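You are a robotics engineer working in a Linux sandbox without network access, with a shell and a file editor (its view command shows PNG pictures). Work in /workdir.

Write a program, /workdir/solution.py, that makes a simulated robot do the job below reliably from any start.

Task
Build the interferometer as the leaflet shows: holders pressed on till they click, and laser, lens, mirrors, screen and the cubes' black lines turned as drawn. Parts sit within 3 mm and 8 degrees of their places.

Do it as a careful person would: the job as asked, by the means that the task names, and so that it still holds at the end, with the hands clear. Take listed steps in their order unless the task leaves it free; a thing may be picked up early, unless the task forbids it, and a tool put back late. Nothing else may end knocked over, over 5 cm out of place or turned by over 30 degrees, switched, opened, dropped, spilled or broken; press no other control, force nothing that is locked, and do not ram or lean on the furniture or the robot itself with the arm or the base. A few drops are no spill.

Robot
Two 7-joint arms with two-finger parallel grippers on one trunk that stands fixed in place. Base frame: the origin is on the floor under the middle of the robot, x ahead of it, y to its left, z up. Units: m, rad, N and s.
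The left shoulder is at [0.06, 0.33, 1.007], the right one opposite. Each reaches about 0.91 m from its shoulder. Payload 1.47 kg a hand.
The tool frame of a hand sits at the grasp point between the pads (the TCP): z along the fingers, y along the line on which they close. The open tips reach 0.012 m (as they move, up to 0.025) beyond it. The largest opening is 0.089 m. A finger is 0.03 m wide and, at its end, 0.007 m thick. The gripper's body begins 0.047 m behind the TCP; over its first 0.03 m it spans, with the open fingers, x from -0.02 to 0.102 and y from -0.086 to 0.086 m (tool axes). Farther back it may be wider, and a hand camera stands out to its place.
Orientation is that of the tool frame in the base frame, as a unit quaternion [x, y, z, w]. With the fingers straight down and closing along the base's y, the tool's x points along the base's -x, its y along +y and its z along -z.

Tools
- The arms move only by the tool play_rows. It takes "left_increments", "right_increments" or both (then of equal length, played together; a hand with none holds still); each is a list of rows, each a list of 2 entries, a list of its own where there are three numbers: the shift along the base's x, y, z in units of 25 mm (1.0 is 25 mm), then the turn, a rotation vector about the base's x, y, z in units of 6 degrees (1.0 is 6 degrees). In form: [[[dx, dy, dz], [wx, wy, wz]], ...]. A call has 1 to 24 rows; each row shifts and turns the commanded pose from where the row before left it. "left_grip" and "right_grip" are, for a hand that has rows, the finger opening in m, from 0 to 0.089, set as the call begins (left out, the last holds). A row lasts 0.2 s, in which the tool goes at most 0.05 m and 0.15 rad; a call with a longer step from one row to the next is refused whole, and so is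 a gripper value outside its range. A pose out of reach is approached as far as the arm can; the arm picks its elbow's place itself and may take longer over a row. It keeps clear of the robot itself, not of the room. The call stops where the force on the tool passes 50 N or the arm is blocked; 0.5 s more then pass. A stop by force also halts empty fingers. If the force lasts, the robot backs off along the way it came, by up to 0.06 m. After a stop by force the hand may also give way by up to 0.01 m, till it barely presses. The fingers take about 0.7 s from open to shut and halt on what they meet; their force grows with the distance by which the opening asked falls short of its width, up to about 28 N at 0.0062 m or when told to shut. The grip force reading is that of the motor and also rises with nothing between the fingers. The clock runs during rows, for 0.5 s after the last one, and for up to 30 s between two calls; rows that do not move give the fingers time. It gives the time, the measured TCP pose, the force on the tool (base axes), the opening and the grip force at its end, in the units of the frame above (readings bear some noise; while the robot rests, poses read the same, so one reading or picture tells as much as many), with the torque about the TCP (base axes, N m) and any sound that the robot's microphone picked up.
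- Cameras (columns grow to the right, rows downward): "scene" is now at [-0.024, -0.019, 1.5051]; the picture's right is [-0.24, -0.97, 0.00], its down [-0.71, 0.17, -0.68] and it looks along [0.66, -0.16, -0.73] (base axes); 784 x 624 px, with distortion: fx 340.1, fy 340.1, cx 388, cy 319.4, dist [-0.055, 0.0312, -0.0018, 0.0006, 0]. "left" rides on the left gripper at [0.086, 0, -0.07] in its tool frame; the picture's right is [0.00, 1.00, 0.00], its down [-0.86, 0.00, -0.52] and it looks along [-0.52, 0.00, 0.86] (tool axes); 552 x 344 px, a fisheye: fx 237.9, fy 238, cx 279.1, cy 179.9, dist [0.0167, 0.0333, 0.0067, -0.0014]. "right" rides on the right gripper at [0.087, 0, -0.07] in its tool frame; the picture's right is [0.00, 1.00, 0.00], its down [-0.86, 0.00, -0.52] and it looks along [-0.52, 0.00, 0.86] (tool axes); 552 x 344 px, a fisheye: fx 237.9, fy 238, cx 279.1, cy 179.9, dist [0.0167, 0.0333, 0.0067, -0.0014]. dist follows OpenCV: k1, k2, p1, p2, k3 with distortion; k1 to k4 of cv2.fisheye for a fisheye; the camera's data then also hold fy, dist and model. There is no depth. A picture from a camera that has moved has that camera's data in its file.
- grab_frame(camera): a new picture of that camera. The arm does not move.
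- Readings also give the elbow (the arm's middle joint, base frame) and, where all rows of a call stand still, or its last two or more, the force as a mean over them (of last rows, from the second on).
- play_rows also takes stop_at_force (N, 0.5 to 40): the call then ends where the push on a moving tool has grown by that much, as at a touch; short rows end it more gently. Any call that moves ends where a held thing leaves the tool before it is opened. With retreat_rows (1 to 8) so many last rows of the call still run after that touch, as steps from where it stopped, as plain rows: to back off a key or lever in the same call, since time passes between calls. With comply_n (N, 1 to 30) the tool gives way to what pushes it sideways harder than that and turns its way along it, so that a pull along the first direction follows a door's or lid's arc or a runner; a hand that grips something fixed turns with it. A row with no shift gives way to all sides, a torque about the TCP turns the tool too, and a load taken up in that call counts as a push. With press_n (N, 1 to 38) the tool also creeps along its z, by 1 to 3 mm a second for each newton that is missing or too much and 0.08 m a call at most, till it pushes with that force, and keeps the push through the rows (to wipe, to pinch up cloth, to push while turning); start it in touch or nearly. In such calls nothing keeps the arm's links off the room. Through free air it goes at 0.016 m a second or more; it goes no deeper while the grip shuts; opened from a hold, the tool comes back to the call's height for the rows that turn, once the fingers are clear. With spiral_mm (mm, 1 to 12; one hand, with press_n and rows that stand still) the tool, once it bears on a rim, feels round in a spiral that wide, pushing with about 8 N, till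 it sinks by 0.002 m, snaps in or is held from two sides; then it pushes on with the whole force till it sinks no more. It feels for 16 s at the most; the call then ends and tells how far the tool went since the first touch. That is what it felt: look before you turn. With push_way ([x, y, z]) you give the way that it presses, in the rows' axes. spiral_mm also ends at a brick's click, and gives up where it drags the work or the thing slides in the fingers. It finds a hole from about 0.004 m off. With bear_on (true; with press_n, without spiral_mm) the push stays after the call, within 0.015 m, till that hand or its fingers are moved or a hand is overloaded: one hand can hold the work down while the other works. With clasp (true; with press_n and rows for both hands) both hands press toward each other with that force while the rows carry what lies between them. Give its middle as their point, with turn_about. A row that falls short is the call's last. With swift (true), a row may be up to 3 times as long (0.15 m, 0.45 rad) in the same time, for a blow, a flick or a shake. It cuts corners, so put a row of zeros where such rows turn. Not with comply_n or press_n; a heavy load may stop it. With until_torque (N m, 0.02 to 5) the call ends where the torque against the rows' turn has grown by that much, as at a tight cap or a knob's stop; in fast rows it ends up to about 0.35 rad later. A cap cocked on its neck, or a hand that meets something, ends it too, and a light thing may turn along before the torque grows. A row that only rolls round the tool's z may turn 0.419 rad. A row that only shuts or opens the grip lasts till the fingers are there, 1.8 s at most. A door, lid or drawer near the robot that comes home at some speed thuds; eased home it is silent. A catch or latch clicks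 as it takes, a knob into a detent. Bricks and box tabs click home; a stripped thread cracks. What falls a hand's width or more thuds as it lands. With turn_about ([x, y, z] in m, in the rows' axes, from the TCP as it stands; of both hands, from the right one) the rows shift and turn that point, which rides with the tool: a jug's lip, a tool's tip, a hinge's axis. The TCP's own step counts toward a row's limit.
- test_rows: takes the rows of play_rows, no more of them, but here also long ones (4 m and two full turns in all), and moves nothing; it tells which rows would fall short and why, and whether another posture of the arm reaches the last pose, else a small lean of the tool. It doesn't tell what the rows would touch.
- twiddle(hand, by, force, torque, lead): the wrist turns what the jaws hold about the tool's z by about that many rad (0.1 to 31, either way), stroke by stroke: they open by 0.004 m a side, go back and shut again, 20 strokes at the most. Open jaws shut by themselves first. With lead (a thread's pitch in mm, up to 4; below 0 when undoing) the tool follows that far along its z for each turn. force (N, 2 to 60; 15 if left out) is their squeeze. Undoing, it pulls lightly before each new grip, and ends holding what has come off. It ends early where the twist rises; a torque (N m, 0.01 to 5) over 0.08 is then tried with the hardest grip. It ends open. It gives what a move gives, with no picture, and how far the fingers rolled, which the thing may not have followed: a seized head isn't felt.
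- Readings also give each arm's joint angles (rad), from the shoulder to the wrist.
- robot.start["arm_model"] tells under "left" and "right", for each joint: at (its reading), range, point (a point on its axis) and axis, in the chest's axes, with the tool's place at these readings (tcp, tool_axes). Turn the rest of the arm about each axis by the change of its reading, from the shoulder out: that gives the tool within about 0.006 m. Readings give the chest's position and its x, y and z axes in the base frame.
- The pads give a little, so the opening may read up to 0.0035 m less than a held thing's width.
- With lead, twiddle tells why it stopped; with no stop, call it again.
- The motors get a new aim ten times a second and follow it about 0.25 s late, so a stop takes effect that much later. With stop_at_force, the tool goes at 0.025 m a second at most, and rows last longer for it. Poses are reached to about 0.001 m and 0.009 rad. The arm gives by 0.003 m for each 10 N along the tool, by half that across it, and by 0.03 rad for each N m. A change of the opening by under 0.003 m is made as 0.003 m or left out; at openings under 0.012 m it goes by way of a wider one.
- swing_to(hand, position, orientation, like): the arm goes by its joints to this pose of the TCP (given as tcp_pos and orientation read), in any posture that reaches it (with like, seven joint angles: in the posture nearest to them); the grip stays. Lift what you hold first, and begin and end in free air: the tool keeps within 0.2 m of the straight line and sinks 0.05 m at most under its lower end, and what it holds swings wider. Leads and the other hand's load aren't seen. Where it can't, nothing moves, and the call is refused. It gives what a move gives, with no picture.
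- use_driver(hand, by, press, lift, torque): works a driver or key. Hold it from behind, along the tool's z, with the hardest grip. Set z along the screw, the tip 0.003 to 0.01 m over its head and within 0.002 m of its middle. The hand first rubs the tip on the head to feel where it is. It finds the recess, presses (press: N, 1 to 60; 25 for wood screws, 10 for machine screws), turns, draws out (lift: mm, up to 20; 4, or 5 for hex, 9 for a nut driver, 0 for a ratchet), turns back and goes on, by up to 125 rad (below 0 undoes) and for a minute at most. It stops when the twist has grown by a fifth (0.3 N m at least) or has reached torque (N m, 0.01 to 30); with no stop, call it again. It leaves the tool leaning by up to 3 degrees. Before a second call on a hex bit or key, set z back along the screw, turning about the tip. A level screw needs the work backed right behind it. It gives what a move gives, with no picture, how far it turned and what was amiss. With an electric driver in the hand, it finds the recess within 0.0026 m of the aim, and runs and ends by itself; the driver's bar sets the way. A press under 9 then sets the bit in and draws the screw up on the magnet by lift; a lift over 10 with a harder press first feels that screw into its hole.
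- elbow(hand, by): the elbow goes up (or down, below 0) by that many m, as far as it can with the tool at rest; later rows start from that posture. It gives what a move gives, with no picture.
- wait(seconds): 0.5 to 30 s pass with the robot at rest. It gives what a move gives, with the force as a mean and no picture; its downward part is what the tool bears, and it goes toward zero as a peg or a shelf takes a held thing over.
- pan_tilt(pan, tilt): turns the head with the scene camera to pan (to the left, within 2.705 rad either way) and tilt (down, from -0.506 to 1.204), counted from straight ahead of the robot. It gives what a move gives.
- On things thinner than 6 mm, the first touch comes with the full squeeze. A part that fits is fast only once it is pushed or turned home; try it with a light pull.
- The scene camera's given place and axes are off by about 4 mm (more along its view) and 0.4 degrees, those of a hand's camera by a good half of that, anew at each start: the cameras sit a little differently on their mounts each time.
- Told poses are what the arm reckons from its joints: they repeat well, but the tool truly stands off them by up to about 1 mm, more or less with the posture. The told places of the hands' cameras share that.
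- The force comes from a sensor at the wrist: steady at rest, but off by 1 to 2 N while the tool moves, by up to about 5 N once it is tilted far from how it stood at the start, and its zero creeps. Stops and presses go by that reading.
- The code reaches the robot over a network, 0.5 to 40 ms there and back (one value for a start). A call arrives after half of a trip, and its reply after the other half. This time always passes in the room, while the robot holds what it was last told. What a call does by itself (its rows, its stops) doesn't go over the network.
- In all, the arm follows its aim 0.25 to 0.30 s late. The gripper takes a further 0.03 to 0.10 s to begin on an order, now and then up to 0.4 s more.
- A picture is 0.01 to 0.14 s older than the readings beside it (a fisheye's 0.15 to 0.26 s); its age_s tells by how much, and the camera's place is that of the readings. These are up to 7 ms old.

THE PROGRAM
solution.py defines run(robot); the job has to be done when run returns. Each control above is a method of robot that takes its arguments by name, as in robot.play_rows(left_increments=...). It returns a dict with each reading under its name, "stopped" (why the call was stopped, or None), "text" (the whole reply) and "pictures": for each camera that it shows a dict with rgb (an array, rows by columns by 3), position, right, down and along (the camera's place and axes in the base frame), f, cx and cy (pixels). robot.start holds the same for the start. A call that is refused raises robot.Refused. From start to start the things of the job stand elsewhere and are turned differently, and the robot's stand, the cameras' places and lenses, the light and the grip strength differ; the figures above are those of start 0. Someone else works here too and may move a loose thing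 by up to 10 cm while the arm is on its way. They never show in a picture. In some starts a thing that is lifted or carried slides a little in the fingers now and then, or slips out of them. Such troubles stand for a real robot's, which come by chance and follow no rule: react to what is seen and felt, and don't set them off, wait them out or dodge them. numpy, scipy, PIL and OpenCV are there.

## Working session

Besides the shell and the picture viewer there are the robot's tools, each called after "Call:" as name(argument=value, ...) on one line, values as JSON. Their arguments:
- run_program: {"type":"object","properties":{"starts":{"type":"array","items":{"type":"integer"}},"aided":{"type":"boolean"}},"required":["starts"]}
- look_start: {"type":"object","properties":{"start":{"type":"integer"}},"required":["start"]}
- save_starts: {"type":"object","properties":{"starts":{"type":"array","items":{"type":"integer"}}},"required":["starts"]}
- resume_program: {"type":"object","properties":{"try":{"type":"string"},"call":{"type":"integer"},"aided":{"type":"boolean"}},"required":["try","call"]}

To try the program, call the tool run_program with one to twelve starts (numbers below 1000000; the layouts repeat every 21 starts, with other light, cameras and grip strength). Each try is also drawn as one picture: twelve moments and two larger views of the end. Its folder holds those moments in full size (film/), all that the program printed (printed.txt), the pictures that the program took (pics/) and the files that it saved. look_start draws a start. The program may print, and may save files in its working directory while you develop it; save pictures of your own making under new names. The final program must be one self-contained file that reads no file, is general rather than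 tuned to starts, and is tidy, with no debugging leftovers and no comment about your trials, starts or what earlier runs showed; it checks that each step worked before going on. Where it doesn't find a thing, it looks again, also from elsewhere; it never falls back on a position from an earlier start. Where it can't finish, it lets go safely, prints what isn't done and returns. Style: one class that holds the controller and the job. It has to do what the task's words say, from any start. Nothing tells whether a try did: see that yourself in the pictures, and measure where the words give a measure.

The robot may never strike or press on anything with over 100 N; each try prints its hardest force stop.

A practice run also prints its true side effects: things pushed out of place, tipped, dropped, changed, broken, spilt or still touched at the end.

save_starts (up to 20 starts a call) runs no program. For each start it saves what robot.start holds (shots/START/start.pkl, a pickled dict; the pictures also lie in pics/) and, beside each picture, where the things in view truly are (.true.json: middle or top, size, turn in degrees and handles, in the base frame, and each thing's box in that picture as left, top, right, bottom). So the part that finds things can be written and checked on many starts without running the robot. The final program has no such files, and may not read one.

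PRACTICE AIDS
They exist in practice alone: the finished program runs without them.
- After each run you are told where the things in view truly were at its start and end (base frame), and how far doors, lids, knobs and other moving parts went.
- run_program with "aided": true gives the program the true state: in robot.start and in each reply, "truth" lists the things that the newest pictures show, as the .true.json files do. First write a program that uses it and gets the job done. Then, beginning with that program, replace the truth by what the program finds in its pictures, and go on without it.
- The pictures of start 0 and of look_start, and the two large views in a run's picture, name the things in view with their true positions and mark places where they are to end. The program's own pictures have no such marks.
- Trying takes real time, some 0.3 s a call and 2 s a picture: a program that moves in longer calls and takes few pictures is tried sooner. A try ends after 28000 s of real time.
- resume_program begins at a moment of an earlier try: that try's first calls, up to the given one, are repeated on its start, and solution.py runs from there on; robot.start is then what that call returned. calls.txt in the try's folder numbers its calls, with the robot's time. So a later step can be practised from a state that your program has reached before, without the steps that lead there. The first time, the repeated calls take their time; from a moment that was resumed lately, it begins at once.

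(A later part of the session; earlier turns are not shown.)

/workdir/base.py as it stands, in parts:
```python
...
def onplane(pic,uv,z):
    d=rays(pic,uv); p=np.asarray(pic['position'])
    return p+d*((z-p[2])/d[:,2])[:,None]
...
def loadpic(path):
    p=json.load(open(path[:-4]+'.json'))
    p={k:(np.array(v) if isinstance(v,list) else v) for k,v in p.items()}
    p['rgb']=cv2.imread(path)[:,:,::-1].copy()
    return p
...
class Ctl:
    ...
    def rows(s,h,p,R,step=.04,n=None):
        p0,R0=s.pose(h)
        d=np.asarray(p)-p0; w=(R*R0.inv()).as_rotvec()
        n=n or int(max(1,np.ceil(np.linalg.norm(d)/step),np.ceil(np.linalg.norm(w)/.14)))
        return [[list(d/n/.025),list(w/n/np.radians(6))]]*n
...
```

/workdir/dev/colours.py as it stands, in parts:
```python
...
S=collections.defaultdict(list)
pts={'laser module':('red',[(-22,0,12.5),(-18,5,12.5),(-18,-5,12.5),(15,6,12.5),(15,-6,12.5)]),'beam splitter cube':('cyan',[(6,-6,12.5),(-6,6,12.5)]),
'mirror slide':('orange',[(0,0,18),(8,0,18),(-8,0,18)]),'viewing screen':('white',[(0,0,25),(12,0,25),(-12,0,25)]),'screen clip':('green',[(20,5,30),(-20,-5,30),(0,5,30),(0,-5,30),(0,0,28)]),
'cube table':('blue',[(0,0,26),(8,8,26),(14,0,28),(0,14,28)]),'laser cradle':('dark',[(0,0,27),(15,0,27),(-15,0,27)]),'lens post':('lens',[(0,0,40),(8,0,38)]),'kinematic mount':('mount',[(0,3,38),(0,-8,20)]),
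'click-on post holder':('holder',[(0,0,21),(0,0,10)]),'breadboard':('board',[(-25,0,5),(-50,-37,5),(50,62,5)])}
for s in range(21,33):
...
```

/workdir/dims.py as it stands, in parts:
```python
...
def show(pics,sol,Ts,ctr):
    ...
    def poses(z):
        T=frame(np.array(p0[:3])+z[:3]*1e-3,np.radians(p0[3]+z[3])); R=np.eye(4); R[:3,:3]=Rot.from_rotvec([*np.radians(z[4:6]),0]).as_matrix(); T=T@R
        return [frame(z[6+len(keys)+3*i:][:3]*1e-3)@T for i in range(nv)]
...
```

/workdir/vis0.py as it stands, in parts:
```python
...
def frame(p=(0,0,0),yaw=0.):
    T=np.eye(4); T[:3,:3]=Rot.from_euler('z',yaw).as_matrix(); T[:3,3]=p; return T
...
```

View /workdir/v/a.png

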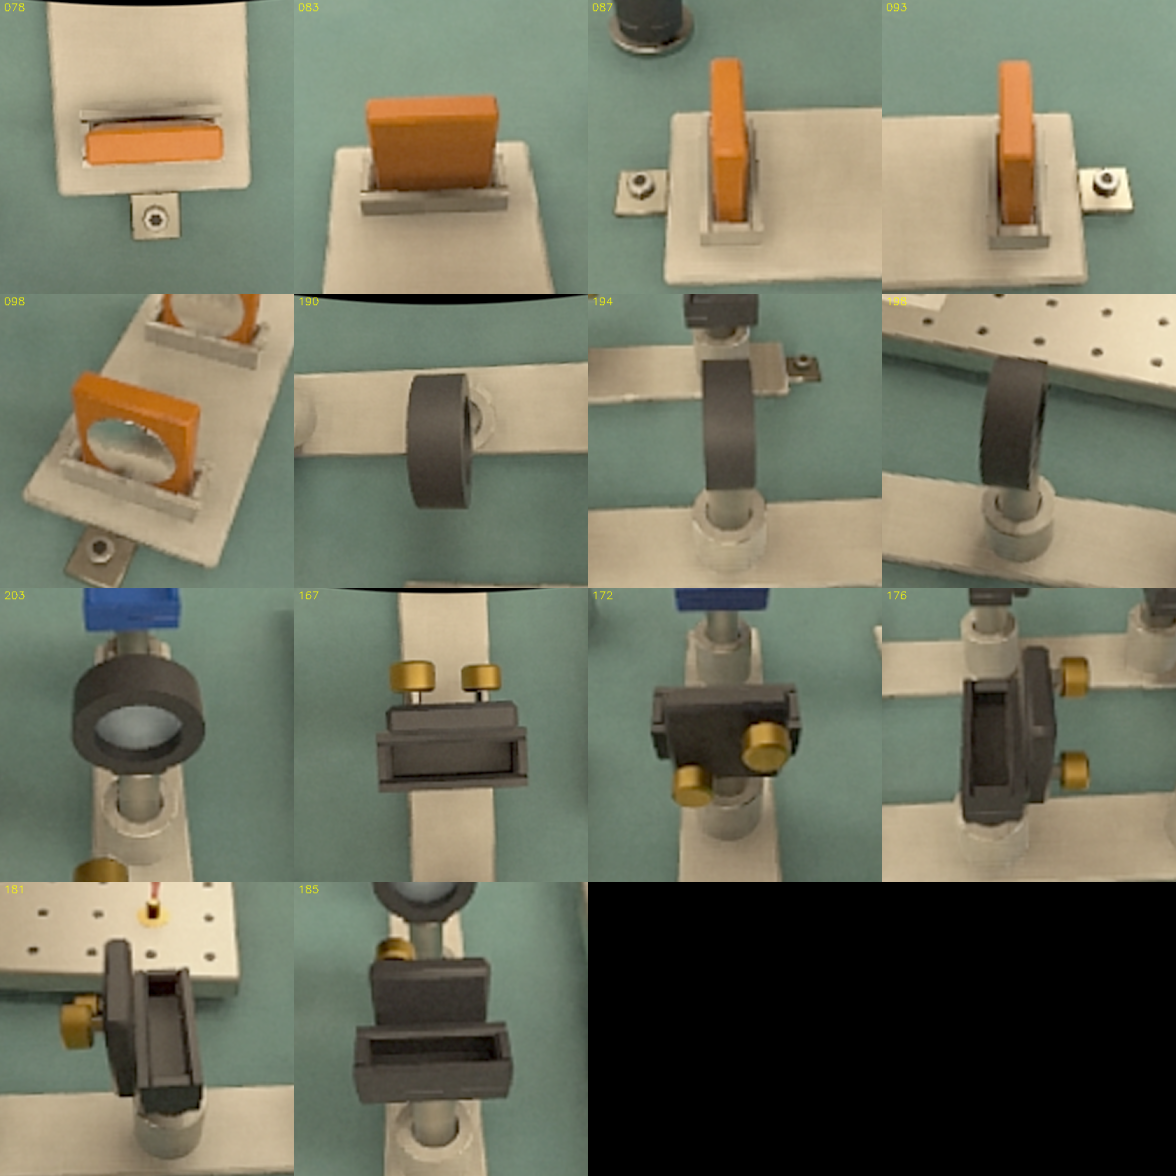

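```bash
cd /workdir && cat > dev/p1.py <<'E'
"""Builds the Mach-Zehnder interferometer of the leaflet with the right arm and its hand camera.

Poses are 4 x 4 matrices in the base frame. A part's own frame has its origin in the middle of
its foot, z up and x along its longer side. The board's frame lies in the middle of its top,
with x along the long side toward the screen's end and y toward the label.
"""
from types import SimpleNamespace as Record

import cv2
import numpy as np
from scipy.ndimage import maximum_filter
from scipy.optimize import least_squares
from scipy.spatial.transform import Rotation

MM = 1e-3
DEG = np.pi / 180
X, Y, Z = np.eye(3)


# ---------------------------------------------------------------- poses

def pose_of(place=(0, 0, 0), turn=(0, 0, 0)):
    """The pose at a place, turned by a rotation vector."""
    pose = np.eye(4)
    pose[:3, :3] = cv2.Rodrigues(np.array(turn, float))[0]
    pose[:3, 3] = place
    return pose


def upright(place, yaw):
    return pose_of(place, yaw * Z)


def shifted(pose, by):
    return pose_of(by) @ pose


def inverse(pose):
    return np.linalg.inv(pose)


def put(pose, points):
    return points @ pose[:3, :3].T + pose[:3, 3]


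def turn_of(pose):
    return Rotation.from_matrix(pose[:3, :3]).as_rotvec()


def yaw_of(pose):
    return np.arctan2(pose[1, 0] - pose[0, 1], pose[0, 0] + pose[1, 1])


def wrap(angle, period=2 * np.pi):
    return (angle + period / 2) % period - period / 2


def norm(vectors):
    return np.linalg.norm(vectors, axis=-1)


def unit(vectors):
    return vectors / (norm(vectors)[..., None] + 1e-12)


def hand_pose(place, heading, lean=0.0):
    """Fingers down, the camera's side toward `heading`, the tips swung that way by `lean`."""
    return upright(place, heading) @ pose_of(turn=-lean * Y) @ np.diag([1.0, -1, -1, 1])


# ---------------------------------------------------------------- shapes, in mm

# Lower and upper bounds of log(red / green), log(blue / green) and log(brightness),
# each counted from the table's own colour.
COLOURS = {
    'dark': ((0.16, -0.25, -9), (0.55, 0.25, -0.25)),
    'metal': ((0.20, -0.30, -1.3), (0.55, 0.15, 9)),
    'white': ((0.25, -0.20, -0.5), (0.45, 0.10, 9)),
    'glass': ((0.10, -0.08, -1.3), (0.28, 0.20, 9)),
    'blue': ((-9, 0.33, -9), (0.25, 9, 9)),
    'green': ((-9, -9, -9), (-0.12, -0.2, 9)),
    'red': ((0.75, -0.36, -9), (9, 0.2, 9)),
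    'orange': ((0.60, -1.2, -9), (1.4, -0.30, 9)),
    'brass': ((0.40, -9, -9), (0.90, -0.40, 9)),
}


def prism(colour, outline, low, high, axis=2):
    """A convex solid: its bounding planes, points on its edges and spots on its faces.

    An edge point holds place, direction, the normals of both faces and whether these only stand
    for one round face. A spot holds place, normal, area and the bounds of its colour.
    """
    def point(flat, level):
        return np.roll([*flat, level], axis + 1)

    def run(a, b, one, other, soft=False):
        count = int(np.clip(norm(b - a) / 3, 1, 8))
        return [[*(a + (b - a) * (i + 0.5) / count) * MM, *unit(b - a), *one, *other, soft]
                for i in range(count)]

    corners = np.array(outline, float)
    sides = np.roll(corners, -1, 0) - corners
    normals = [point(n, 0) for n in unit(sides[:, ::-1] * [1, -1])]
    up, middle, is_round = point((0, 0), 1), corners.mean(0), len(corners) > 4
    planes, edges, spots = [[*up, high * MM], [*-up, -low * MM]], [], []
    for i, (a, side, normal) in enumerate(zip(corners, sides, normals)):
        planes.append([*normal, normal @ point(a, 0) * MM])
        edges += run(point(a, low), point(a, high), normal, normals[i - 1], is_round)
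        wedge = norm(side) * (normal @ point(a - middle, 0)) / 2
        for level, out, inward in ((low, -up, 0.3), (high, up, 0.7)):
            edges += run(point(a, level), point(a + side, level), normal, out)
            for along in (0.5,) if is_round else (0.25, 0.75):
                rim, share = a + along * side, 1 if is_round else 0.5
                spots.append([*point(rim, low + inward * (high - low)) * MM, *normal,
                              share * norm(side) * (high - low) / 2])
                spots.append([*point(middle + 0.65 * (rim - middle), level) * MM, *out,
                              share * wedge])
    bounds = np.tile(np.ravel(COLOURS[colour]), (len(spots), 1))
    return Record(planes=np.array(planes), edges=np.array(edges), spots=np.c_[spots, bounds])


def box(colour, x, y, z):
    return prism(colour, [(x[0], y[0]), (x[1], y[0]), (x[1], y[1]), (x[0], y[1])], *z)


def slab(colour, length, depth, z):
    return box(colour, (-length / 2, length / 2), (-depth / 2, depth / 2), z)


def rod(colour, radius, span, axis=2, middle=(0, 0)):
    angles = np.arange(20) * np.pi / 10
    return prism(colour, middle + radius * np.c_[np.cos(angles), np.sin(angles)], *span, axis)


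def kind(name, solids, ways, grips, contact, tips, seat=None, sink=0):
    """One kind of part.

    ways: how many turns about z look alike (0: round). grips: (heading of the hand in degrees,
    width) for each way to take it. contact: the point to have between the pads. tips: the lowest
    that the fingers may reach. seat: the height at which it bears the next part. sink: how deep
    it goes into what bears it.
    """
    edges = np.vstack([s.edges for s in solids])
    return Record(
        name=name, edges=edges, spots=np.vstack([s.spots for s in solids]),
        planes=[s.planes for s in solids], height=edges[:, 2].max(), ways=ways,
        colour=solids[0].spots[0, 7:], grips=[(h * DEG, w * MM) for h, w in grips],
        contact=np.array(contact) * MM, tips=tips * MM, seat=seat and seat * MM, sink=sink * MM)


def by_ends(width):
    return [(90, width), (270, width)]


def by_sides(width):
    return [(0, width), (180, width)]


SHAFT = rod('metal', 6.3, (0, 48))
HOLDER = kind(
    'holder', [rod('dark', 12.5, (3, 43)), rod('metal', 15.5, (0, 4.5)),
               rod('metal', 9.6, (42, 43.15)), rod('dark', 6.3, (42, 43.3))],
    0, [(heading, 25) for heading in range(0, 360, 15)], (0, 0, 25), 7, seat=12, sink=7.5)
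LENS = kind(
    'lens post', [rod('dark', 16.75, (-6, 6), 1, (64, 0)), SHAFT,
                  rod('glass', 11, (-6.15, 6.15), 1, (64, 0))],
    2, by_ends(33.5), (0, 0, 64), 48, sink=31)
CRADLE = kind(
    'laser cradle', [slab('dark', 58, 26, (46, 57)), SHAFT],
    2, by_ends(58) + by_sides(26), (0, 0, 51), 36, seat=50.5, sink=31)
CLIP = kind(
    'screen clip', [slab('green', 58, 13, (46, 60.5)), SHAFT],
    2, by_ends(58), (0, 0, 53), 36, seat=50.5, sink=31)
MOUNT = kind(
    'kinematic mount', [slab('dark', 40, 16, (46, 59)), box('dark', (-15, 15), (8, 15), (46, 76)),
                        rod('brass', 5.3, (18.5, 25), 1, (70, -9)),
                        rod('brass', 5.3, (18.5, 25), 1, (53, 9)), SHAFT],
    1, by_ends(40), (0, 0, 52), 36, seat=50.5, sink=31)
STAGE = kind(
    'cube table', [slab('blue', 33, 33, (46, 56)), SHAFT],
    4, by_ends(33) + by_sides(33), (0, 0, 51), 36, seat=50.5, sink=31)
CUBE = kind(
    'beam splitter cube',
    [slab('glass', 24.6, 24.6, (0, 25)),
     prism('dark', [(-10.7, -12.3), (12.3, 10.7), (10.7, 12.3), (-12.3, -10.7)], 24, 25.15)],
    2, by_ends(25) + by_sides(25), (0, 0, 17), 8.5, sink=5.5)
LASER = kind(
    'laser', [slab('red', 50, 18, (0, 25)), rod('brass', 6, (24, 34.5), 0, (0, 13.5)),
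              prism('brass', [(-8, -6), (16, 0), (-8, 6)], 24, 25.15)],
    1, by_sides(18), (0, 0, 17), 9.5, sink=6.5)
SCREEN = kind(
    'screen', [slab('white', 50, 5, (0, 50))], 2, by_ends(50), (0, 0, 32), 15, sink=10)
MIRROR = kind(
    'mirror slide', [slab('orange', 32, 8, (0, 36.5)), rod('metal', 12.5, (-4.15, -3), 1, (18, 0))],
    1, by_ends(32), (0, -7, 24), 12, sink=8.5)

# The leaflet: the studs on the board, and step by step what goes on which, with its turn.
STUDS = {
    'screen': (112.5, 75), 'second cube': (112.5, 0), 'far mirror': (37.5, 0),
    'near mirror': (112.5, -75), 'first cube': (37.5, -75), 'lens': (-37.5, -75),
    'laser': (-112.5, -75),
}
STEPS = [(HOLDER, stud, 0) for stud in STUDS] + [
    (LENS, 'lens', 90), (CRADLE, 'laser', 0), (CLIP, 'screen', 0),
    (STAGE, 'second cube', 0), (STAGE, 'first cube', 0),
    (MOUNT, 'far mirror', 45), (MOUNT, 'near mirror', -135),
    (CUBE, 'second cube', 0), (CUBE, 'first cube', 0), (LASER, 'laser', 0), (SCREEN, 'screen', 0),
    (MIRROR, 'far mirror', 45), (MIRROR, 'near mirror', -135),
]
KINDS = [HOLDER, LENS, CRADLE, CLIP, STAGE, MOUNT, CUBE, LASER, SCREEN, MIRROR]
RACKED = [LENS, CRADLE, CLIP, STAGE, MOUNT, SCREEN, MIRROR]
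RACK_FLOOR = 5 * MM

BOARD_SIZE = np.array([300, 229]) * MM
BOARD_THICKNESS = 17.3 * MM
BENCH_HEIGHT = 0.74
BEAMS = [('laser', 'near mirror'), ('near mirror', 'screen'), ('first cube', 'far mirror'),
         ('far mirror', 'second cube')]
DOTS = np.array([(x, y, 0) for x in np.arange(-137.5, 138, 25) for y in range(-100, 101, 25)]) * MM


# ---------------------------------------------------------------- the hand

def tip_length(opening):
    """How far the fingers reach past the TCP."""
    return np.interp(opening / MM, [20, 33, 58, 75, 89], [25, 24.5, 21, 16.5, 12]) * MM


def hand_boxes(opening):
    """Fingers, linkage and body as boxes (lowest corner, highest corner) in the tool frame."""
    gap, tip = opening / 2 / MM, tip_length(opening) / MM
    boxes = [[(-20, -86, -77), (102, 86, -47)], [(-45, -60, -130), (112, 60, -77)]]
    for start, end, thick in ((0, 13, 10), (13, 26, 13), (26, 40, 17), (40, 50, 28), (50, 75, 42)):
        boxes.append([(-15, gap, tip - end), (15, gap + thick, tip - start)])
        boxes.append([(-15, -gap - thick, tip - end), (15, -gap, tip - start)])
    return np.array(boxes) * MM


def moved_planes(pose, planes):
    normals = planes[:, :3] @ pose[:3, :3].T
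    return np.c_[normals, planes[:, 3] + normals @ pose[:3, 3]]


# ---------------------------------------------------------------- pictures

def make_view(picture, hand, opening, mount_error):
    """A hand camera picture, made ready for measuring."""
    told = pose_of(picture['position'])
    told[:3, :3] = Rotation.from_matrix(
        np.c_[picture['right'], picture['down'], picture['along']]).as_matrix()
    image = cv2.GaussianBlur(picture['rgb'].astype(np.float32), (0, 0), 0.7)
    pixels = image[::2, ::2].reshape(-1, 3)
    red, green, blue = pixels.T
    bench = pixels[(green > 1.15 * red) & (green < 1.6 * red) & (blue > 0.68 * green)
                   & (blue < 1.1 * green) & (green > 30)]
    bench = np.percentile(bench if len(bench) > 200 else pixels, 60, axis=0)
    logs = np.log((image + 6) / (bench + 6)).astype(np.float32)
    soft = np.log(image + 20)
    gx, gy = (cv2.Sobel(soft, cv2.CV_32F, i, 1 - i) / 8 for i in (1, 0))
    grain = np.dstack([(gx * gx - gy * gy).sum(2), (2 * gx * gy).sum(2)])
    grain /= (gx * gx + gy * gy).sum(2)[..., None] + 0.04 ** 2
    fingers = [moved_planes(hand, np.c_[np.r_[np.eye(3), -np.eye(3)], np.r_[high, -low]])
               for low, high in hand_boxes(opening)[2:]]
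    return Record(
        told=told, pose=told @ mount_error, hand=hand, image=image, grain=grain, fingers=fingers,
        tint=np.dstack([logs[..., 0] - logs[..., 1], logs[..., 2] - logs[..., 1], logs.mean(2)]),
        focal=np.array([picture['f'], picture['fy']]), bend=picture['dist'],
        centre=np.array([picture['cx'], picture['cy']]))


def project(view, points):
    local = (points - view.pose[:3, 3]) @ view.pose[:3, :3]
    radius = norm(local[..., :2]) + 1e-12
    angle = np.arctan2(radius, local[..., 2])
    angle = angle * np.polyval([*view.bend[::-1], 1], angle * angle)
    return local[..., :2] * (angle / radius)[..., None] * view.focal + view.centre


def in_frame(view, pixels):
    """Within the picture, the fisheye's circle, and above the strip that the hand covers."""
    height, width = view.image.shape[:2]
    return ((pixels > 3).all(-1) & (pixels[..., 0] < width - 4) & (pixels[..., 1] < 0.92 * height)
            & (norm(pixels - view.centre) < 0.49 * width))


def sample(image, pixels):
    flat = pixels.reshape(len(pixels), -1, 2).astype(np.float32)
    values = cv2.remap(image, flat, None, cv2.INTER_LINEAR)
    return values.reshape(pixels.shape[:-1] + image.shape[2:])


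def has_colour(tint, bounds):
    inside = np.minimum(tint - bounds[..., :3], bounds[..., 3:] - tint) / [0.08, 0.1, 0.3]
    return np.clip(inside + 0.5, 0, 1).min(-1)


def hidden(points, eye, solids):
    """Which points a convex solid, given by its planes, hides from the eye."""
    rays, result = eye - points, np.zeros(len(points), bool)
    for planes in solids:
        rate = rays @ planes[:, :3].T + 1e-12
        reach = (planes[:, 3] - 0.05 * MM - points @ planes[:, :3].T) / rate
        result |= np.where(rate < 0, reach, 0).max(1) < np.where(rate > 0, reach, 1).min(1)
    return result


def cover(view, things, place):
    """The solids of the fingers and of those things that may hide a place."""
    solids, eye = list(view.fingers), view.pose[:3, 3]
    sight = eye + np.linspace(0, 1, 20)[:, None] * (place - eye)
    for thing in things:
        if norm(sight - middle_of(thing)).min() < 0.085:
            solids += [moved_planes(thing.pose, planes) for planes in thing.kind.planes]
    return solids


def middle_of(thing):
    return put(thing.pose, thing.kind.height / 2 * Z)


def showing(model, pose, view, solids):
    """The edge points and spots that the view shows of a part, and their share of all."""
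    eye = put(inverse(pose), view.pose[:3, 3])

    def uncovered(rows):
        points = put(pose, rows[:, :3])
        return in_frame(view, project(view, points)) & ~hidden(points, view.pose[:3, 3], solids)

    edges, spots = model.edges, model.spots.copy()
    one, other = (((eye - edges[:, :3]) * edges[:, i:i + 3]).sum(1) > 0 for i in (6, 9))
    edges = edges[np.where(edges[:, 12] > 0, one != other, one | other)]
    spots[:, 6] *= (unit(eye - spots[:, :3]) * spots[:, 3:6]).sum(1)
    spots = spots[spots[:, 6] > 0]
    edges, spots = (rows[~hidden(rows[:, :3], eye, model.planes)] for rows in (edges, spots))
    shown = uncovered(edges)
    return edges[shown], spots[uncovered(spots)], shown.mean()


def outline(view, pose, edges):
    """Edge points as pixels, with the edges' normals in the picture."""
    pixels = project(view, put(pose, edges[:, :3]))
    along = unit(project(view, put(pose, edges[:, :3] + 0.1 * MM * edges[:, 3:6])) - pixels)
    return pixels, along[:, ::-1] * [-1, 1]


def likeness(model, pose, view, solids, shifts=np.zeros((1, 3))):
    """How well edges and colours agree with a part at the pose, for each of some small shifts.

    It runs from about 0 to 1, and is None where too little of the part would show.
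    """
    edges, spots, share = showing(model, pose, view, solids)
    if share < 0.35 or len(spots) < 3:
        return None

    def swept(rows):
        points = put(pose, rows[:, :3])
        pixels = project(view, points)
        slopes = (project(view, points[:, None] + MM * np.eye(3)) - pixels[:, None]) / MM
        return pixels[:, None] + shifts @ slopes

    nx, ny = outline(view, pose, edges)[1].T
    grain = sample(view.grain, swept(edges))
    edge = (grain[..., 0].T @ (nx * nx - ny * ny) + grain[..., 1].T @ (2 * nx * ny)) / len(edges)
    weights = np.sqrt(spots[:, 6])
    colour = weights @ has_colour(sample(view.tint, swept(spots)), spots[:, None, 7:])
    return np.sqrt(np.maximum(edge, 0)) * colour / weights.sum()


def best_match(model, poses, view, solids, reach, axes=(X, Y)):
    """The score and pose of the best match among the poses, each shifted by up to `reach`."""
    step = norm(put(poses[0], model.contact) - view.pose[:3, 3]) / 170
    ticks = np.arange(-np.ceil(reach / step), np.ceil(reach / step) + 1) * step
    shifts = np.stack(np.meshgrid(ticks, ticks), -1).reshape(-1, 2) @ np.array(axes)
    best = 0.0, poses[0]
    for pose in poses:
        scores = likeness(model, pose, view, solids, shifts)
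        if scores is not None and scores.max() > best[0]:
            best = scores.max(), shifted(pose, shifts[scores.argmax()])
    return best


def find_edges(view, pixels, normals, reach):
    """The offset of the nearest clear edge along each normal, and a weight for it."""
    offsets = np.arange(-reach - 0.75, reach + 0.8, 0.25)
    values = sample(view.image, pixels[:, None] + offsets[:, None] * normals[:, None])
    slope, offsets = norm(values[:, 4:] - values[:, :-4]), offsets[3:-3]
    before, here, after = slope[:, :-2], slope[:, 1:-1], slope[:, 2:]
    peaks = (here > before) & (here >= after)
    index = (peaks * np.sqrt(here) * np.exp(-(offsets / reach) ** 2)).argmax(1)
    at = np.arange(len(index)), index
    a, b, c = before[at], here[at], after[at]
    fine = np.clip(0.125 * (a - c) / np.minimum(a - 2 * b + c, -1e-6), -0.25, 0.25)
    return offsets[index] + fine, peaks[at] * np.minimum(b / (4 + 0.08 * values.mean((1, 2))), 1)


def fit_part(model, pose, view, solids, spread, axes=np.eye(3), expected=None):
    """Draws a part's pose onto the edges in a view.

    spread tells by how many mm and degrees, along and about the axes (columns) through the part's
    contact point, it may differ from the expected pose.
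    """
    expected = pose if expected is None else expected
    pivot = pose_of(put(expected, model.contact))
    pivot[:3, :3] = axes
    scale = np.array(spread) * np.repeat([MM, DEG], 3)

    def posed(change):
        return pivot @ pose_of(*np.split(change * scale, 2)) @ inverse(pivot) @ expected

    start = inverse(pivot) @ pose @ inverse(expected) @ pivot
    change = np.r_[start[:3, 3], turn_of(start)] / scale
    for reach in (3, 2.5, 2, 2, 1.5, 1.5):
        edges = showing(model, posed(change), view, solids)[0]
        if len(edges) < 12:
            break
        pixels, normals = outline(view, posed(change), edges)
        offsets, weights = find_edges(view, pixels, normals, reach)
        slopes = np.stack([
            ((project(view, put(posed(change + nudge), edges[:, :3])) - pixels) * normals).sum(1)
            for nudge in 0.01 * np.eye(6)], 1) / 0.01
        step = np.zeros(6)
        for _ in range(4):
            trust = weights / (1 + ((offsets - slopes @ step) / (0.4 * reach)) ** 2) / 0.9 ** 2
            step = np.linalg.solve(slopes.T * trust @ slopes + np.eye(6),
                                   slopes.T @ (trust * offsets) - change)
        change = change + step
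    return posed(change)


def colour_peaks(view, bounds, level, size, area):
    """Places on a level plane, within an area, where a patch of that colour and size shows."""
    cell = 3 * MM
    xs, ys = (np.arange(low, high, cell) for low, high in zip(*area))
    grid = np.stack(np.broadcast_arrays(xs[:, None], ys, level), -1)
    pixels = project(view, grid)
    match = has_colour(sample(view.tint, pixels), bounds) * in_frame(view, pixels)
    match = cv2.GaussianBlur(match, (0, 0), size / cell / 3)
    peaks = grid[(match > 0.3) & (match > maximum_filter(match, 7) - 0.02)]
    kept = []
    for peak in peaks[~hidden(peaks, view.pose[:3, 3], view.fingers)]:
        if all(norm(peak - other) > 0.016 for other in kept):
            kept.append(peak)
    return kept


# ---------------------------------------------------------------- the board

def search_board(view, level):
    """A rough pose of the board, from its pale plate and its red beams seen from above."""
    cell, half = 4 * MM, 52
    xs, ys = np.arange(0.25, 1.15, cell), np.arange(-0.9, 0.45, cell)
    pixels = project(view, np.stack(np.broadcast_arrays(xs[:, None], ys, level), -1))
    tint = sample(view.tint, pixels) * in_frame(view, pixels)[..., None]
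    plate = has_colour(tint, np.ravel(COLOURS['white']))
    beams = np.clip(tint[..., 0] - 0.42, 0, 0.2) * 5 * (cv2.blur(plate, (7, 7)) > 0.4)
    seen = cv2.GaussianBlur(np.dstack([plate, beams]).astype(np.float32), (0, 0), 1)
    best = -1, None
    for yaw in np.arange(-180, 180, 2.5) * DEG:
        def cells(points):
            flat = put(upright((0, 0, 0), yaw), np.c_[points, np.zeros(len(points))])
            return np.int32((flat[:, 1::-1] / cell + half) * 16)

        sketch = np.zeros((2, 2 * half + 1, 2 * half + 1), np.float32)
        corners = np.array([(-1, -1), (1, -1), (1, 1), (-1, 1)]) * BOARD_SIZE / 2
        cv2.fillConvexPoly(sketch[0], cells(corners), 1, shift=4)
        for ends in BEAMS:
            cv2.polylines(sketch[1], [cells(np.array([STUDS[e] for e in ends]) * MM)], False, 3,
                          shift=4)
        scores = cv2.matchTemplate(seen, np.dstack(sketch), cv2.TM_CCOEFF_NORMED)
        i, j = np.unravel_index(scores.argmax(), scores.shape)
        if scores[i, j] > best[0]:
            best = scores[i, j], upright((xs[i + half], ys[j + half], level), yaw)
    return best[1]


def find_dots(view, board, reach):
    """Those dots of the board's grid that show clean, and their pixels."""
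    ticks = np.arange(-9, 9.1, 0.6) * MM
    patch = np.stack(np.broadcast_arrays(ticks[:, None], ticks, 0), -1).reshape(-1, 3)
    radius, grey = norm(patch), view.image.mean(2)
    ring = (radius > 4.6 * MM) & (radius < 7 * MM)
    places = DOTS.copy()
    for limit in (reach, 5 * MM, 4.4 * MM):
        values = sample(grey, project(view, put(board, places[:, None] + patch)))
        ground = np.median(values[:, ring], axis=1) + 1e-3
        ink = np.clip(0.9 - values / ground[:, None], 0, 1) * (radius < limit)
        places += ink @ patch / (ink.sum(1)[:, None] + 1e-6)
    pixels = project(view, put(board, places))
    clean = ((values[:, ring].std(1) < 0.065 * ground) & (ink.max(1) > 0.12) & (ground > 30)
             & in_frame(view, pixels))
    return DOTS[clean], pixels[clean]


def fit_board(view, board, reaches=(7 * MM, 5 * MM)):
    """The board's pose in a view from a near guess, or None where its dots don't bear that out."""
    scale = np.array([8 * MM, 8 * MM, 3 * MM, 0.4 * DEG, 0.4 * DEG, 3 * DEG])
    for reach in reaches:
        dots, pixels = find_dots(view, board, reach)
        if len(dots) < 10:
            return None

        def misfit(change):
            trial = board @ pose_of(*np.split(change * scale, 2))
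            return np.r_[(project(view, put(trial, dots)) - pixels).ravel() / 0.15, change]

        fit = least_squares(misfit, np.zeros(6), loss='soft_l1')
        board = board @ pose_of(*np.split(fit.x * scale, 2))
    close = norm(project(view, put(board, dots)) - pixels) < 0.6
    return board if close.sum() >= max(10, 0.7 * len(dots)) else None


def fit_mount(sightings, board):
    """The hand camera's true offset from its told place, and the board's pose.

    Each sighting is a view with the board's pose as that view has it.
    """
    def unpack(guess):
        return (pose_of(guess[:3] * MM, guess[3:6] * DEG),
                board @ upright(guess[6:9] * MM, guess[9] * DEG))

    def misfit(guess):
        error, level_board = unpack(guess)
        terms = [guess[:3] / 2.5, guess[3:6] / 0.25]
        for view, seen in sightings:
            gap = inverse(view.told @ error) @ level_board @ inverse(seen) @ view.pose
            far = max(1, (view.pose[2, 3] - seen[2, 3]) / 0.25) ** 2
            terms += [gap[:3, 3] / (0.5 * MM * far), turn_of(gap) / (0.1 * DEG * far)]
        return np.concatenate(terms)

    return unpack(least_squares(misfit, np.zeros(10)).x)
E
cat > dev/t1.py <<'E'
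import sys,glob,json,time; sys.path[:0]=['/workdir','/workdir/dev']
from p1 import *
from base import loadpic
MOUNTT=np.eye(4); MOUNTT[:3,3]=[.087,0,-.07]; a=np.radians(31); MOUNTT[:3,:3]=np.c_[[0,1,0],[-np.cos(a),0,-np.sin(a)],[-np.sin(a),0,np.cos(a)]]
def load(f,err=np.eye(4),w=.089):
    p=loadpic(f); T=pose_of(p['position']); T[:3,:3]=np.c_[p['right'],p['down'],p['along']]
    return make_view(p,T@inverse(MOUNTT),w,err)
def calib(s):
    V=[load(f) for f in sorted(glob.glob(f'runs/007_start{s}/pics/*right.png'))[1:]]
    b0=search_board(V[0],.7573); b=fit_board(V[0],b0,(9*MM,7*MM,5*MM))
    S=[(v,fit_board(v,b)) for v in V]; S=[x for x in S if x[1] is not None]
    e,B=fit_mount(S,upright(b[:3,3],yaw_of(b)))
    for v in V: v.pose=v.told@e
    return V,b0,e,B,len(S)
if __name__=='__main__':
  for s in range(21,33):
    t=time.time(); V,b0,e,B,n=calib(s)
    tr=json.load(open(f'shots/{s-21}/pics/000_scene.true.json'))['things'][0]
    print(s,n,tr['centre'],tr['yaw'],'rough',(b0[:2,3]-B[:2,3]).round(3),round((yaw_of(b0)-yaw_of(B))/DEG,1),'B',B[:3,3].round(4),round(yaw_of(B)/DEG,2),'e',(e[:3,3]/MM).round(1),(turn_of(e)/DEG).round(2),'%.1fs'%(time.time()-t))
    print('    ',*[(len(find_dots(v,b,5*MM)[0]),((b[:3,3]-B[:3,3])/MM).round(1).tolist()) if (b:=fit_board(v,B)) is not None else None for v in V])
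E
python3 dev/t1.py
```

```text
21 6 [0.693, -0.217, 0.752] -93.0 rough [ 0.003 -0.003] 0.8 B [ 0.6911 -0.2172  0.757 ] -93.29 e [ 0.5  2.3 -0.7] [ 0.08 -0.21 -0.18] 2.5s
     (78, [0.1, 0.1, 0.0]) (73, [0.0, -0.6, 0.4]) (69, [0.1, -0.1, 0.5]) (64, [-0.1, -0.1, 0.2]) (65, [0.3, -0.1, -0.7]) (69, [0.0, -0.0, -0.1])
22 6 [0.734, -0.159, 0.752] -93.0 rough [0.002 0.003] 0.2 B [ 0.7324 -0.1588  0.7596] -92.66 e [0.5 0.2 2.6] [-0.    0.21 -0.14] 1.8s
     (73, [-0.8, 0.1, -0.2]) (69, [-0.5, -1.1, 0.5]) (69, [-0.2, 0.0, 0.1]) (65, [-0.1, -0.0, 0.2]) (67, [0.0, -0.5, -0.3]) (69, [-0.5, 0.6, -0.1])
23 6 [0.705, -0.244, 0.752] -90.0 rough [ 0.003 -0.   ] 0.2 B [ 0.7029 -0.2438  0.7592] -90.23 e [-0.1  1.6  4.2] [-0.01  0.13  0.05] 1.8s
     (79, [-0.7, 0.9, 0.0]) (73, [-0.4, -1.3, -0.1]) (71, [-0.3, 0.8, -0.1]) (61, [-0.1, 0.4, 0.2]) (66, [-0.4, 0.2, -0.1]) (69, [-1.1, 1.2, -0.2])
24 6 [0.742, -0.148, 0.752] -86.0 rough [-0.002  0.   ] 0.6 B [ 0.7401 -0.1482  0.7587] -85.56 e [ 0.7 -2.   0.4] [-0.07 -0.19 -0.1 ] 1.7s
     (75, [-0.8, 0.1, -0.1]) (68, [-0.1, -1.2, 1.0]) (68, [-0.3, 0.1, -0.1]) (65, [-0.2, -0.4, -0.1]) (67, [0.0, -0.3, 0.0]) (69, [-0.9, 0.7, -0.9])
25 6 [0.743, -0.281, 0.752] -94.0 rough [ 0.001 -0.003] -0.7 B [ 0.741  -0.2806  0.7576] -94.32 e [-2.2  1.6 -0.3] [-0.3   0.01  0.15] 1.7s
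     (76, [-0.5, 0.5, -0.1]) (72, [0.2, -0.5, 0.7]) (71, [-0.3, 0.2, 0.1]) (65, [-0.2, -0.2, -0.1]) (66, [-0.3, -0.1, -0.2]) (71, [-0.5, 0.7, -0.3])
26 6 [0.671, -0.311, 0.752] -103.0 rough [ 0.001 -0.002] 0.3 B [ 0.6693 -0.3099  0.7588] -102.78 e [0.7 1.  2.5] [ 0.02 -0.16  0.05] 1.7s
     (78, [-0.7, -0.0, 0.1]) (68, [-0.4, -0.7, 0.3]) (68, [-0.2, 0.4, 0.1]) (62, [-0.2, -0.0, 0.1]) (67, [-0.3, -0.2, -0.2]) (70, [-0.6, 0.6, -0.7])
27 6 [0.727, -0.193, 0.752] -88.0 rough [ 0.001 -0.002] 0.3 B [ 0.7253 -0.1938  0.7568] -87.84 e [ 0.5 -0.2 -2.2] [-0.08 -0.01 -0.13] 1.6s
     (77, [0.1, 0.1, -0.6]) (68, [0.2, -0.9, 1.4]) (66, [-0.3, -0.5, -0.2]) (65, [0.1, -0.0, 0.0]) (66, [-0.2, 0.0, -0.1]) (70, [0.1, 0.3, -0.6])
28 6 [0.746, -0.167, 0.752] -96.0 rough [ 0.001 -0.001] -1.2 B [ 0.7446 -0.167   0.7574] -96.32 e [ 0.9  0.3 -1.4] [-0.06  0.1  -0.16] 1.6s
     (72, [0.0, -0.1, -0.1]) (67, [-0.2, -0.8, 1.0]) (68, [-0.3, -0.2, 0.0]) (64, [-0.2, -0.2, -0.1]) (65, [0.2, -0.2, -0.1]) (70, [0.0, -0.0, -0.6])
29 6 [0.741, -0.235, 0.752] -86.0 rough [ 0.003 -0.001] 0.6 B [ 0.7392 -0.2353  0.7572] -85.57 e [-0.4  2.9 -0.3] [-0.03  0.18 -0.09] 2.3s
     (75, [0.4, 0.2, -0.2]) (74, [0.1, -0.5, 0.5]) (66, [0.1, -0.2, 0.1]) (65, [-0.1, -0.0, 0.1]) (65, [0.1, -0.1, -0.1]) (68, [0.3, 0.6, -0.1])
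30 6 [0.636, -0.323, 0.752] -104.0 rough [-0.004 -0.005] -1.2 B [ 0.6341 -0.3231  0.7598] -103.85 e [-1.9 -0.1  4.1] [ 0.15  0.02 -0.01] 2.5s
     (81, [-0.8, 0.4, -0.1]) (64, [-0.5, -1.1, 0.1]) (72, [-0.3, 0.4, 0.3]) (64, [0.1, -0.4, 0.3]) (65, [0.0, -0.2, -0.3]) (56, [-0.5, 1.0, -0.3])
31 6 [0.694, -0.273, 0.752] -96.0 rough [-0.003  0.001] 1.1 B [ 0.6925 -0.273   0.7587] -96.1 e [-0.1 -0.8  1.2] [-0.05  0.16 -0.08] 2.6s
     (81, [0.3, 0.7, 0.1]) (73, [0.1, -0.0, -0.2]) (69, [0.6, 0.3, 0.5]) (64, [0.2, 0.1, -0.1]) (64, [0.6, 0.4, 0.1]) (65, [0.1, 0.1, -0.2])
32 6 [0.677, -0.326, 0.752] -101.0 rough [-0.001  0.001] 0.7 B [ 0.6748 -0.3247  0.7573] -100.75 e [-0.1  0.7 -1.4] [-0.29  0.05  0.01] 2.5s
     (78, [0.4, 0.7, -0.2]) (69, [0.6, -0.1, -0.1]) (66, [0.5, 0.5, 0.2]) (65, [0.1, 0.0, 0.2]) (66, [0.5, 0.6, 0.1]) (70, [0.1, 0.6, -0.2])
```

```bash
cd /workdir && cat > dev/p2.py <<'E'


# ---------------------------------------------------------------- the parts

STANDING = (6, 6, 0.5, 0.3, 0.3, 8)


def turns_of(model, step=10 * DEG):
    return np.arange(0, 2 * np.pi / model.ways - 1e-6, step) if model.ways else [0.0]


def locate(model, poses, view, things, reach, spread=STANDING):
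    """The best match near the given poses, drawn onto the edges: its score and pose."""
    solids = cover(view, things, put(poses[0], model.contact))
    score, pose = best_match(model, poses, view, solids, reach)
    if score < 0.2:
        return score, pose
    pose = fit_part(model, pose, view, solids, spread)
    score = likeness(model, pose, view, solids)
    return (0.0 if score is None else score[0]), pose


def search_parts(model, view, floor, area, things):
    """Everything in an area that looks like that kind of part standing on a floor."""
    found = []
    for peak in colour_peaks(view, model.colour, floor + model.contact[2], 0.016, area):
        if any(norm((peak - thing.pose[:3, 3])[:2]) < 0.016 for thing in things):
            continue
        poses = [upright((*peak[:2], floor), yaw) for yaw in turns_of(model)]
        score, pose = locate(model, poses, view, things, 0.012)
        found.append(Record(kind=model, pose=pose, score=score, view=view))
    return found
E
cat > dev/t2.py <<'E'
from t1 import *
import p1
exec(open('/workdir/dev/p2.py').read())
NAMES={'laser module':LASER,'beam splitter cube':CUBE,'mirror slide':MIRROR,'viewing screen':SCREEN,'screen clip':CLIP,'cube table':STAGE,'laser cradle':CRADLE,'lens post':LENS,'kinematic mount':MOUNT,'click-on post holder':HOLDER}
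def draw(view,things,sc=3):
    im=cv2.resize((255*(view.image/255)**.7).astype(np.uint8)[:,:,::-1],None,fx=sc,fy=sc,interpolation=cv2.INTER_CUBIC)
    for t in things:
        e=showing(t.kind,t.pose,view,view.fingers)[0]
        for u,v in project(view,put(t.pose,e[:,:3])): cv2.circle(im,(int(((u+.5)*sc-.5)*16),int(((v+.5)*sc-.5)*16)),12,(255,0,255),-1,cv2.LINE_AA,4)
    return im
if __name__=='__main__':
  for s in map(int,sys.argv[1:]):
    V,b0,e,B,n=calib(s); bench=B[2,3]-BOARD_THICKNESS
    tr=[t for t in json.load(open(f'shots/{s-21}/pics/000_scene.true.json'))['things'] if t['name'] in NAMES]
    area=((.42,-.8),(.92,.3))
    for k in KINDS:
        t0=time.time(); F=[]
        for i in (0,1,5):
            f=search_parts(k,V[i],bench+(RACK_FLOOR if k in RACKED else 0),area,[])
            for x in f: x.i=i
            F+=f
        F.sort(key=lambda f:-f.score); C=[]
        for f in F:
            for c in C:
                if norm(c[0].pose[:2,3]-f.pose[:2,3])<.012: c.append(f); break
            else: C.append([f])
        out=[]
        for c in C[:dict(holder=9).get(k.name,4)]:
            p=c[0].pose; t=min(tr,key=lambda t:norm(p[:2,3]-t['centre'][:2])); d=(p[:2,3]-t['centre'][:2])/MM
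            sc={f.i:f.score for f in c[::-1]}
            out.append('/'.join('%d:%.2f'%x for x in sorted(sc.items()))+(' %s(%.0f,%.0f,%.0f)'%(t['name'][-6:],*d,wrap(yaw_of(p)/DEG-t['yaw'],360/max(k.ways,1))) if norm(d)<20 else ''))
        print(s,k.name[-7:],len(F),'%.1fs'%(time.time()-t0),' | '.join(out))
E
python3 dev/t2.py 21 30
```

```text
21 holder 108 2.3s 0:0.62/5:0.86 | 0:0.57/5:0.80 | 0:0.55/5:0.80 | 0:0.54/5:0.74 | 5:0.71 holder(-0,-0,78) | 0:0.69/1:0.48 | 0:0.44/5:0.66 | 0:0.65/5:0.62 holder(0,-0,77) | 0:0.64
21 ns post 94 7.0s 1:0.72 cradle(-6,8,-0) | 0:0.64/1:0.71 s post(0,-1,0) | 0:0.68 | 0:0.30/1:0.64 cradle(-7,-13,1)
21  cradle 101 5.4s 0:0.75/1:0.82 cradle(0,-1,-0) | 0:0.70 | 0:0.63 | 0:0.57
21 en clip 7 0.5s 0:0.57/1:0.70 n clip(0,-1,1) | 5:0.40
21 e table 7 0.3s 0:0.70/1:0.79  table(1,-0,-1) | 0:0.69/1:0.68/5:0.60  table(1,0,0)
21 c mount 97 14.0s 0:0.62 | 0:0.40/1:0.46/5:0.58  mount(-7,-0,1) | 0:0.54 | 0:0.50/1:0.38 cradle(6,-12,-179)
21 er cube 159 5.7s 0:0.45/1:0.41/5:0.52 r cube(-1,0,1) | 0:0.44/1:0.34/5:0.51 r cube(1,0,1) | 0:0.32/5:0.41 | 0:0.39/5:0.37
21 laser 6 0.6s 0:0.57/1:0.67/5:0.48 module(-2,3,-2)
21 screen 544 25.9s 0:0.79/1:0.61 | 0:0.79/1:0.59/5:0.65 | 0:0.77/1:0.58/5:0.52 | 0:0.68/5:0.75 screen(0,-0,0)
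21 r slide 113 6.4s 5:0.76 | 0:0.70 | 0:0.69 | 0:0.56/5:0.68  slide(-1,-1,-5)
30 holder 97 1.3s 0:0.39/5:0.82 | 0:0.54/5:0.77 | 0:0.28/5:0.72 | 5:0.71 holder(-1,0,73) | 5:0.70 holder(-2,1,106) | 0:0.38/5:0.67 | 0:0.53/1:0.54 | 1:0.53 cradle(2,3,101) | 1:0.51 cradle(-4,-17,102)
30 ns post 97 6.2s 0:0.62/1:0.81 s post(-1,-2,1) | 1:0.77 cradle(-9,-12,1) | 1:0.72 cradle(-5,9,-1) | 0:0.46/5:0.64  mount(-13,-13,5)
30  cradle 95 4.2s 0:0.79/1:0.86 cradle(-0,-1,0) | 0:0.34/1:0.33/5:0.48  mount(-5,-3,4) | 0:0.41 | 1:0.36
30 en clip 4 0.2s 0:0.54/1:0.68 n clip(-1,-1,1)
30 e table 5 0.2s 0:0.67/1:0.83  table(0,-2,-2) | 1:0.68/5:0.65  table(-0,-1,2)
30 c mount 96 13.3s 0:0.39/1:0.42/5:0.48  mount(-9,1,1) | 0:0.39/1:0.45  mount(-8,-0,-1) | 0:0.37/1:0.35 cradle(6,5,-174) | 0:0.36/1:0.34 cradle(1,-10,179)
30 er cube 176 5.1s 0:0.44/5:0.48 r cube(-1,0,3) | 0:0.39/5:0.48 r cube(-1,1,2) | 0:0.45 | 0:0.37/5:0.35
30 laser 6 0.5s 0:0.48 module(-1,5,2) | 0:0.13 | 1:0.00 module(-16,-6,-120) | 5:0.00
30 screen 656 29.1s 5:0.78 screen(-2,0,1) | 0:0.78/1:0.62/5:0.62 | 0:0.77 | 0:0.75
30 r slide 100 5.8s 1:0.79 | 5:0.77 | 5:0.74 | 0:0.49/5:0.73  slide(-2,0,1)
```

```bash
cd /workdir && cat > dev/t3.py <<'E'
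from t2 import *
COL={'dark':(0,0,0),'metal':(128,128,128),'white':(255,255,255),'glass':(255,255,0),'blue':(255,0,0),'green':(0,200,0),'red':(0,0,255),'orange':(0,128,255),'brass':(0,220,220)}
def classes(v):
    im=np.full(v.image.shape,(90,60,90),np.uint8)
    for c in ['metal','white','dark','glass','blue','green','red','orange','brass']:
        im[has_colour(v.tint,np.ravel(COLOURS[c]))>.5]=COL[c]
    return im
if __name__=='__main__':
    rows=[]
    for s,i in((21,1),(30,5),(22,5)):
        v=load(sorted(glob.glob(f'runs/007_start{s}/pics/*right.png'))[1+i])
        g=np.clip(norm(v.grain)*255,0,255).astype(np.uint8)
        rows.append(np.hstack([v.image.astype(np.uint8)[:,:,::-1],classes(v),np.dstack([g]*3)]))
    v=load('runs/006_start5/pics/070_right.png');g=np.clip(norm(v.grain)*255,0,255).astype(np.uint8)
    rows.append(np.hstack([v.image.astype(np.uint8)[:,:,::-1],classes(v),np.dstack([g]*3)]))
    cv2.imwrite('v/a.png',np.vstack(rows))
E
python3 dev/t3.py
```

```text
(no output)
```

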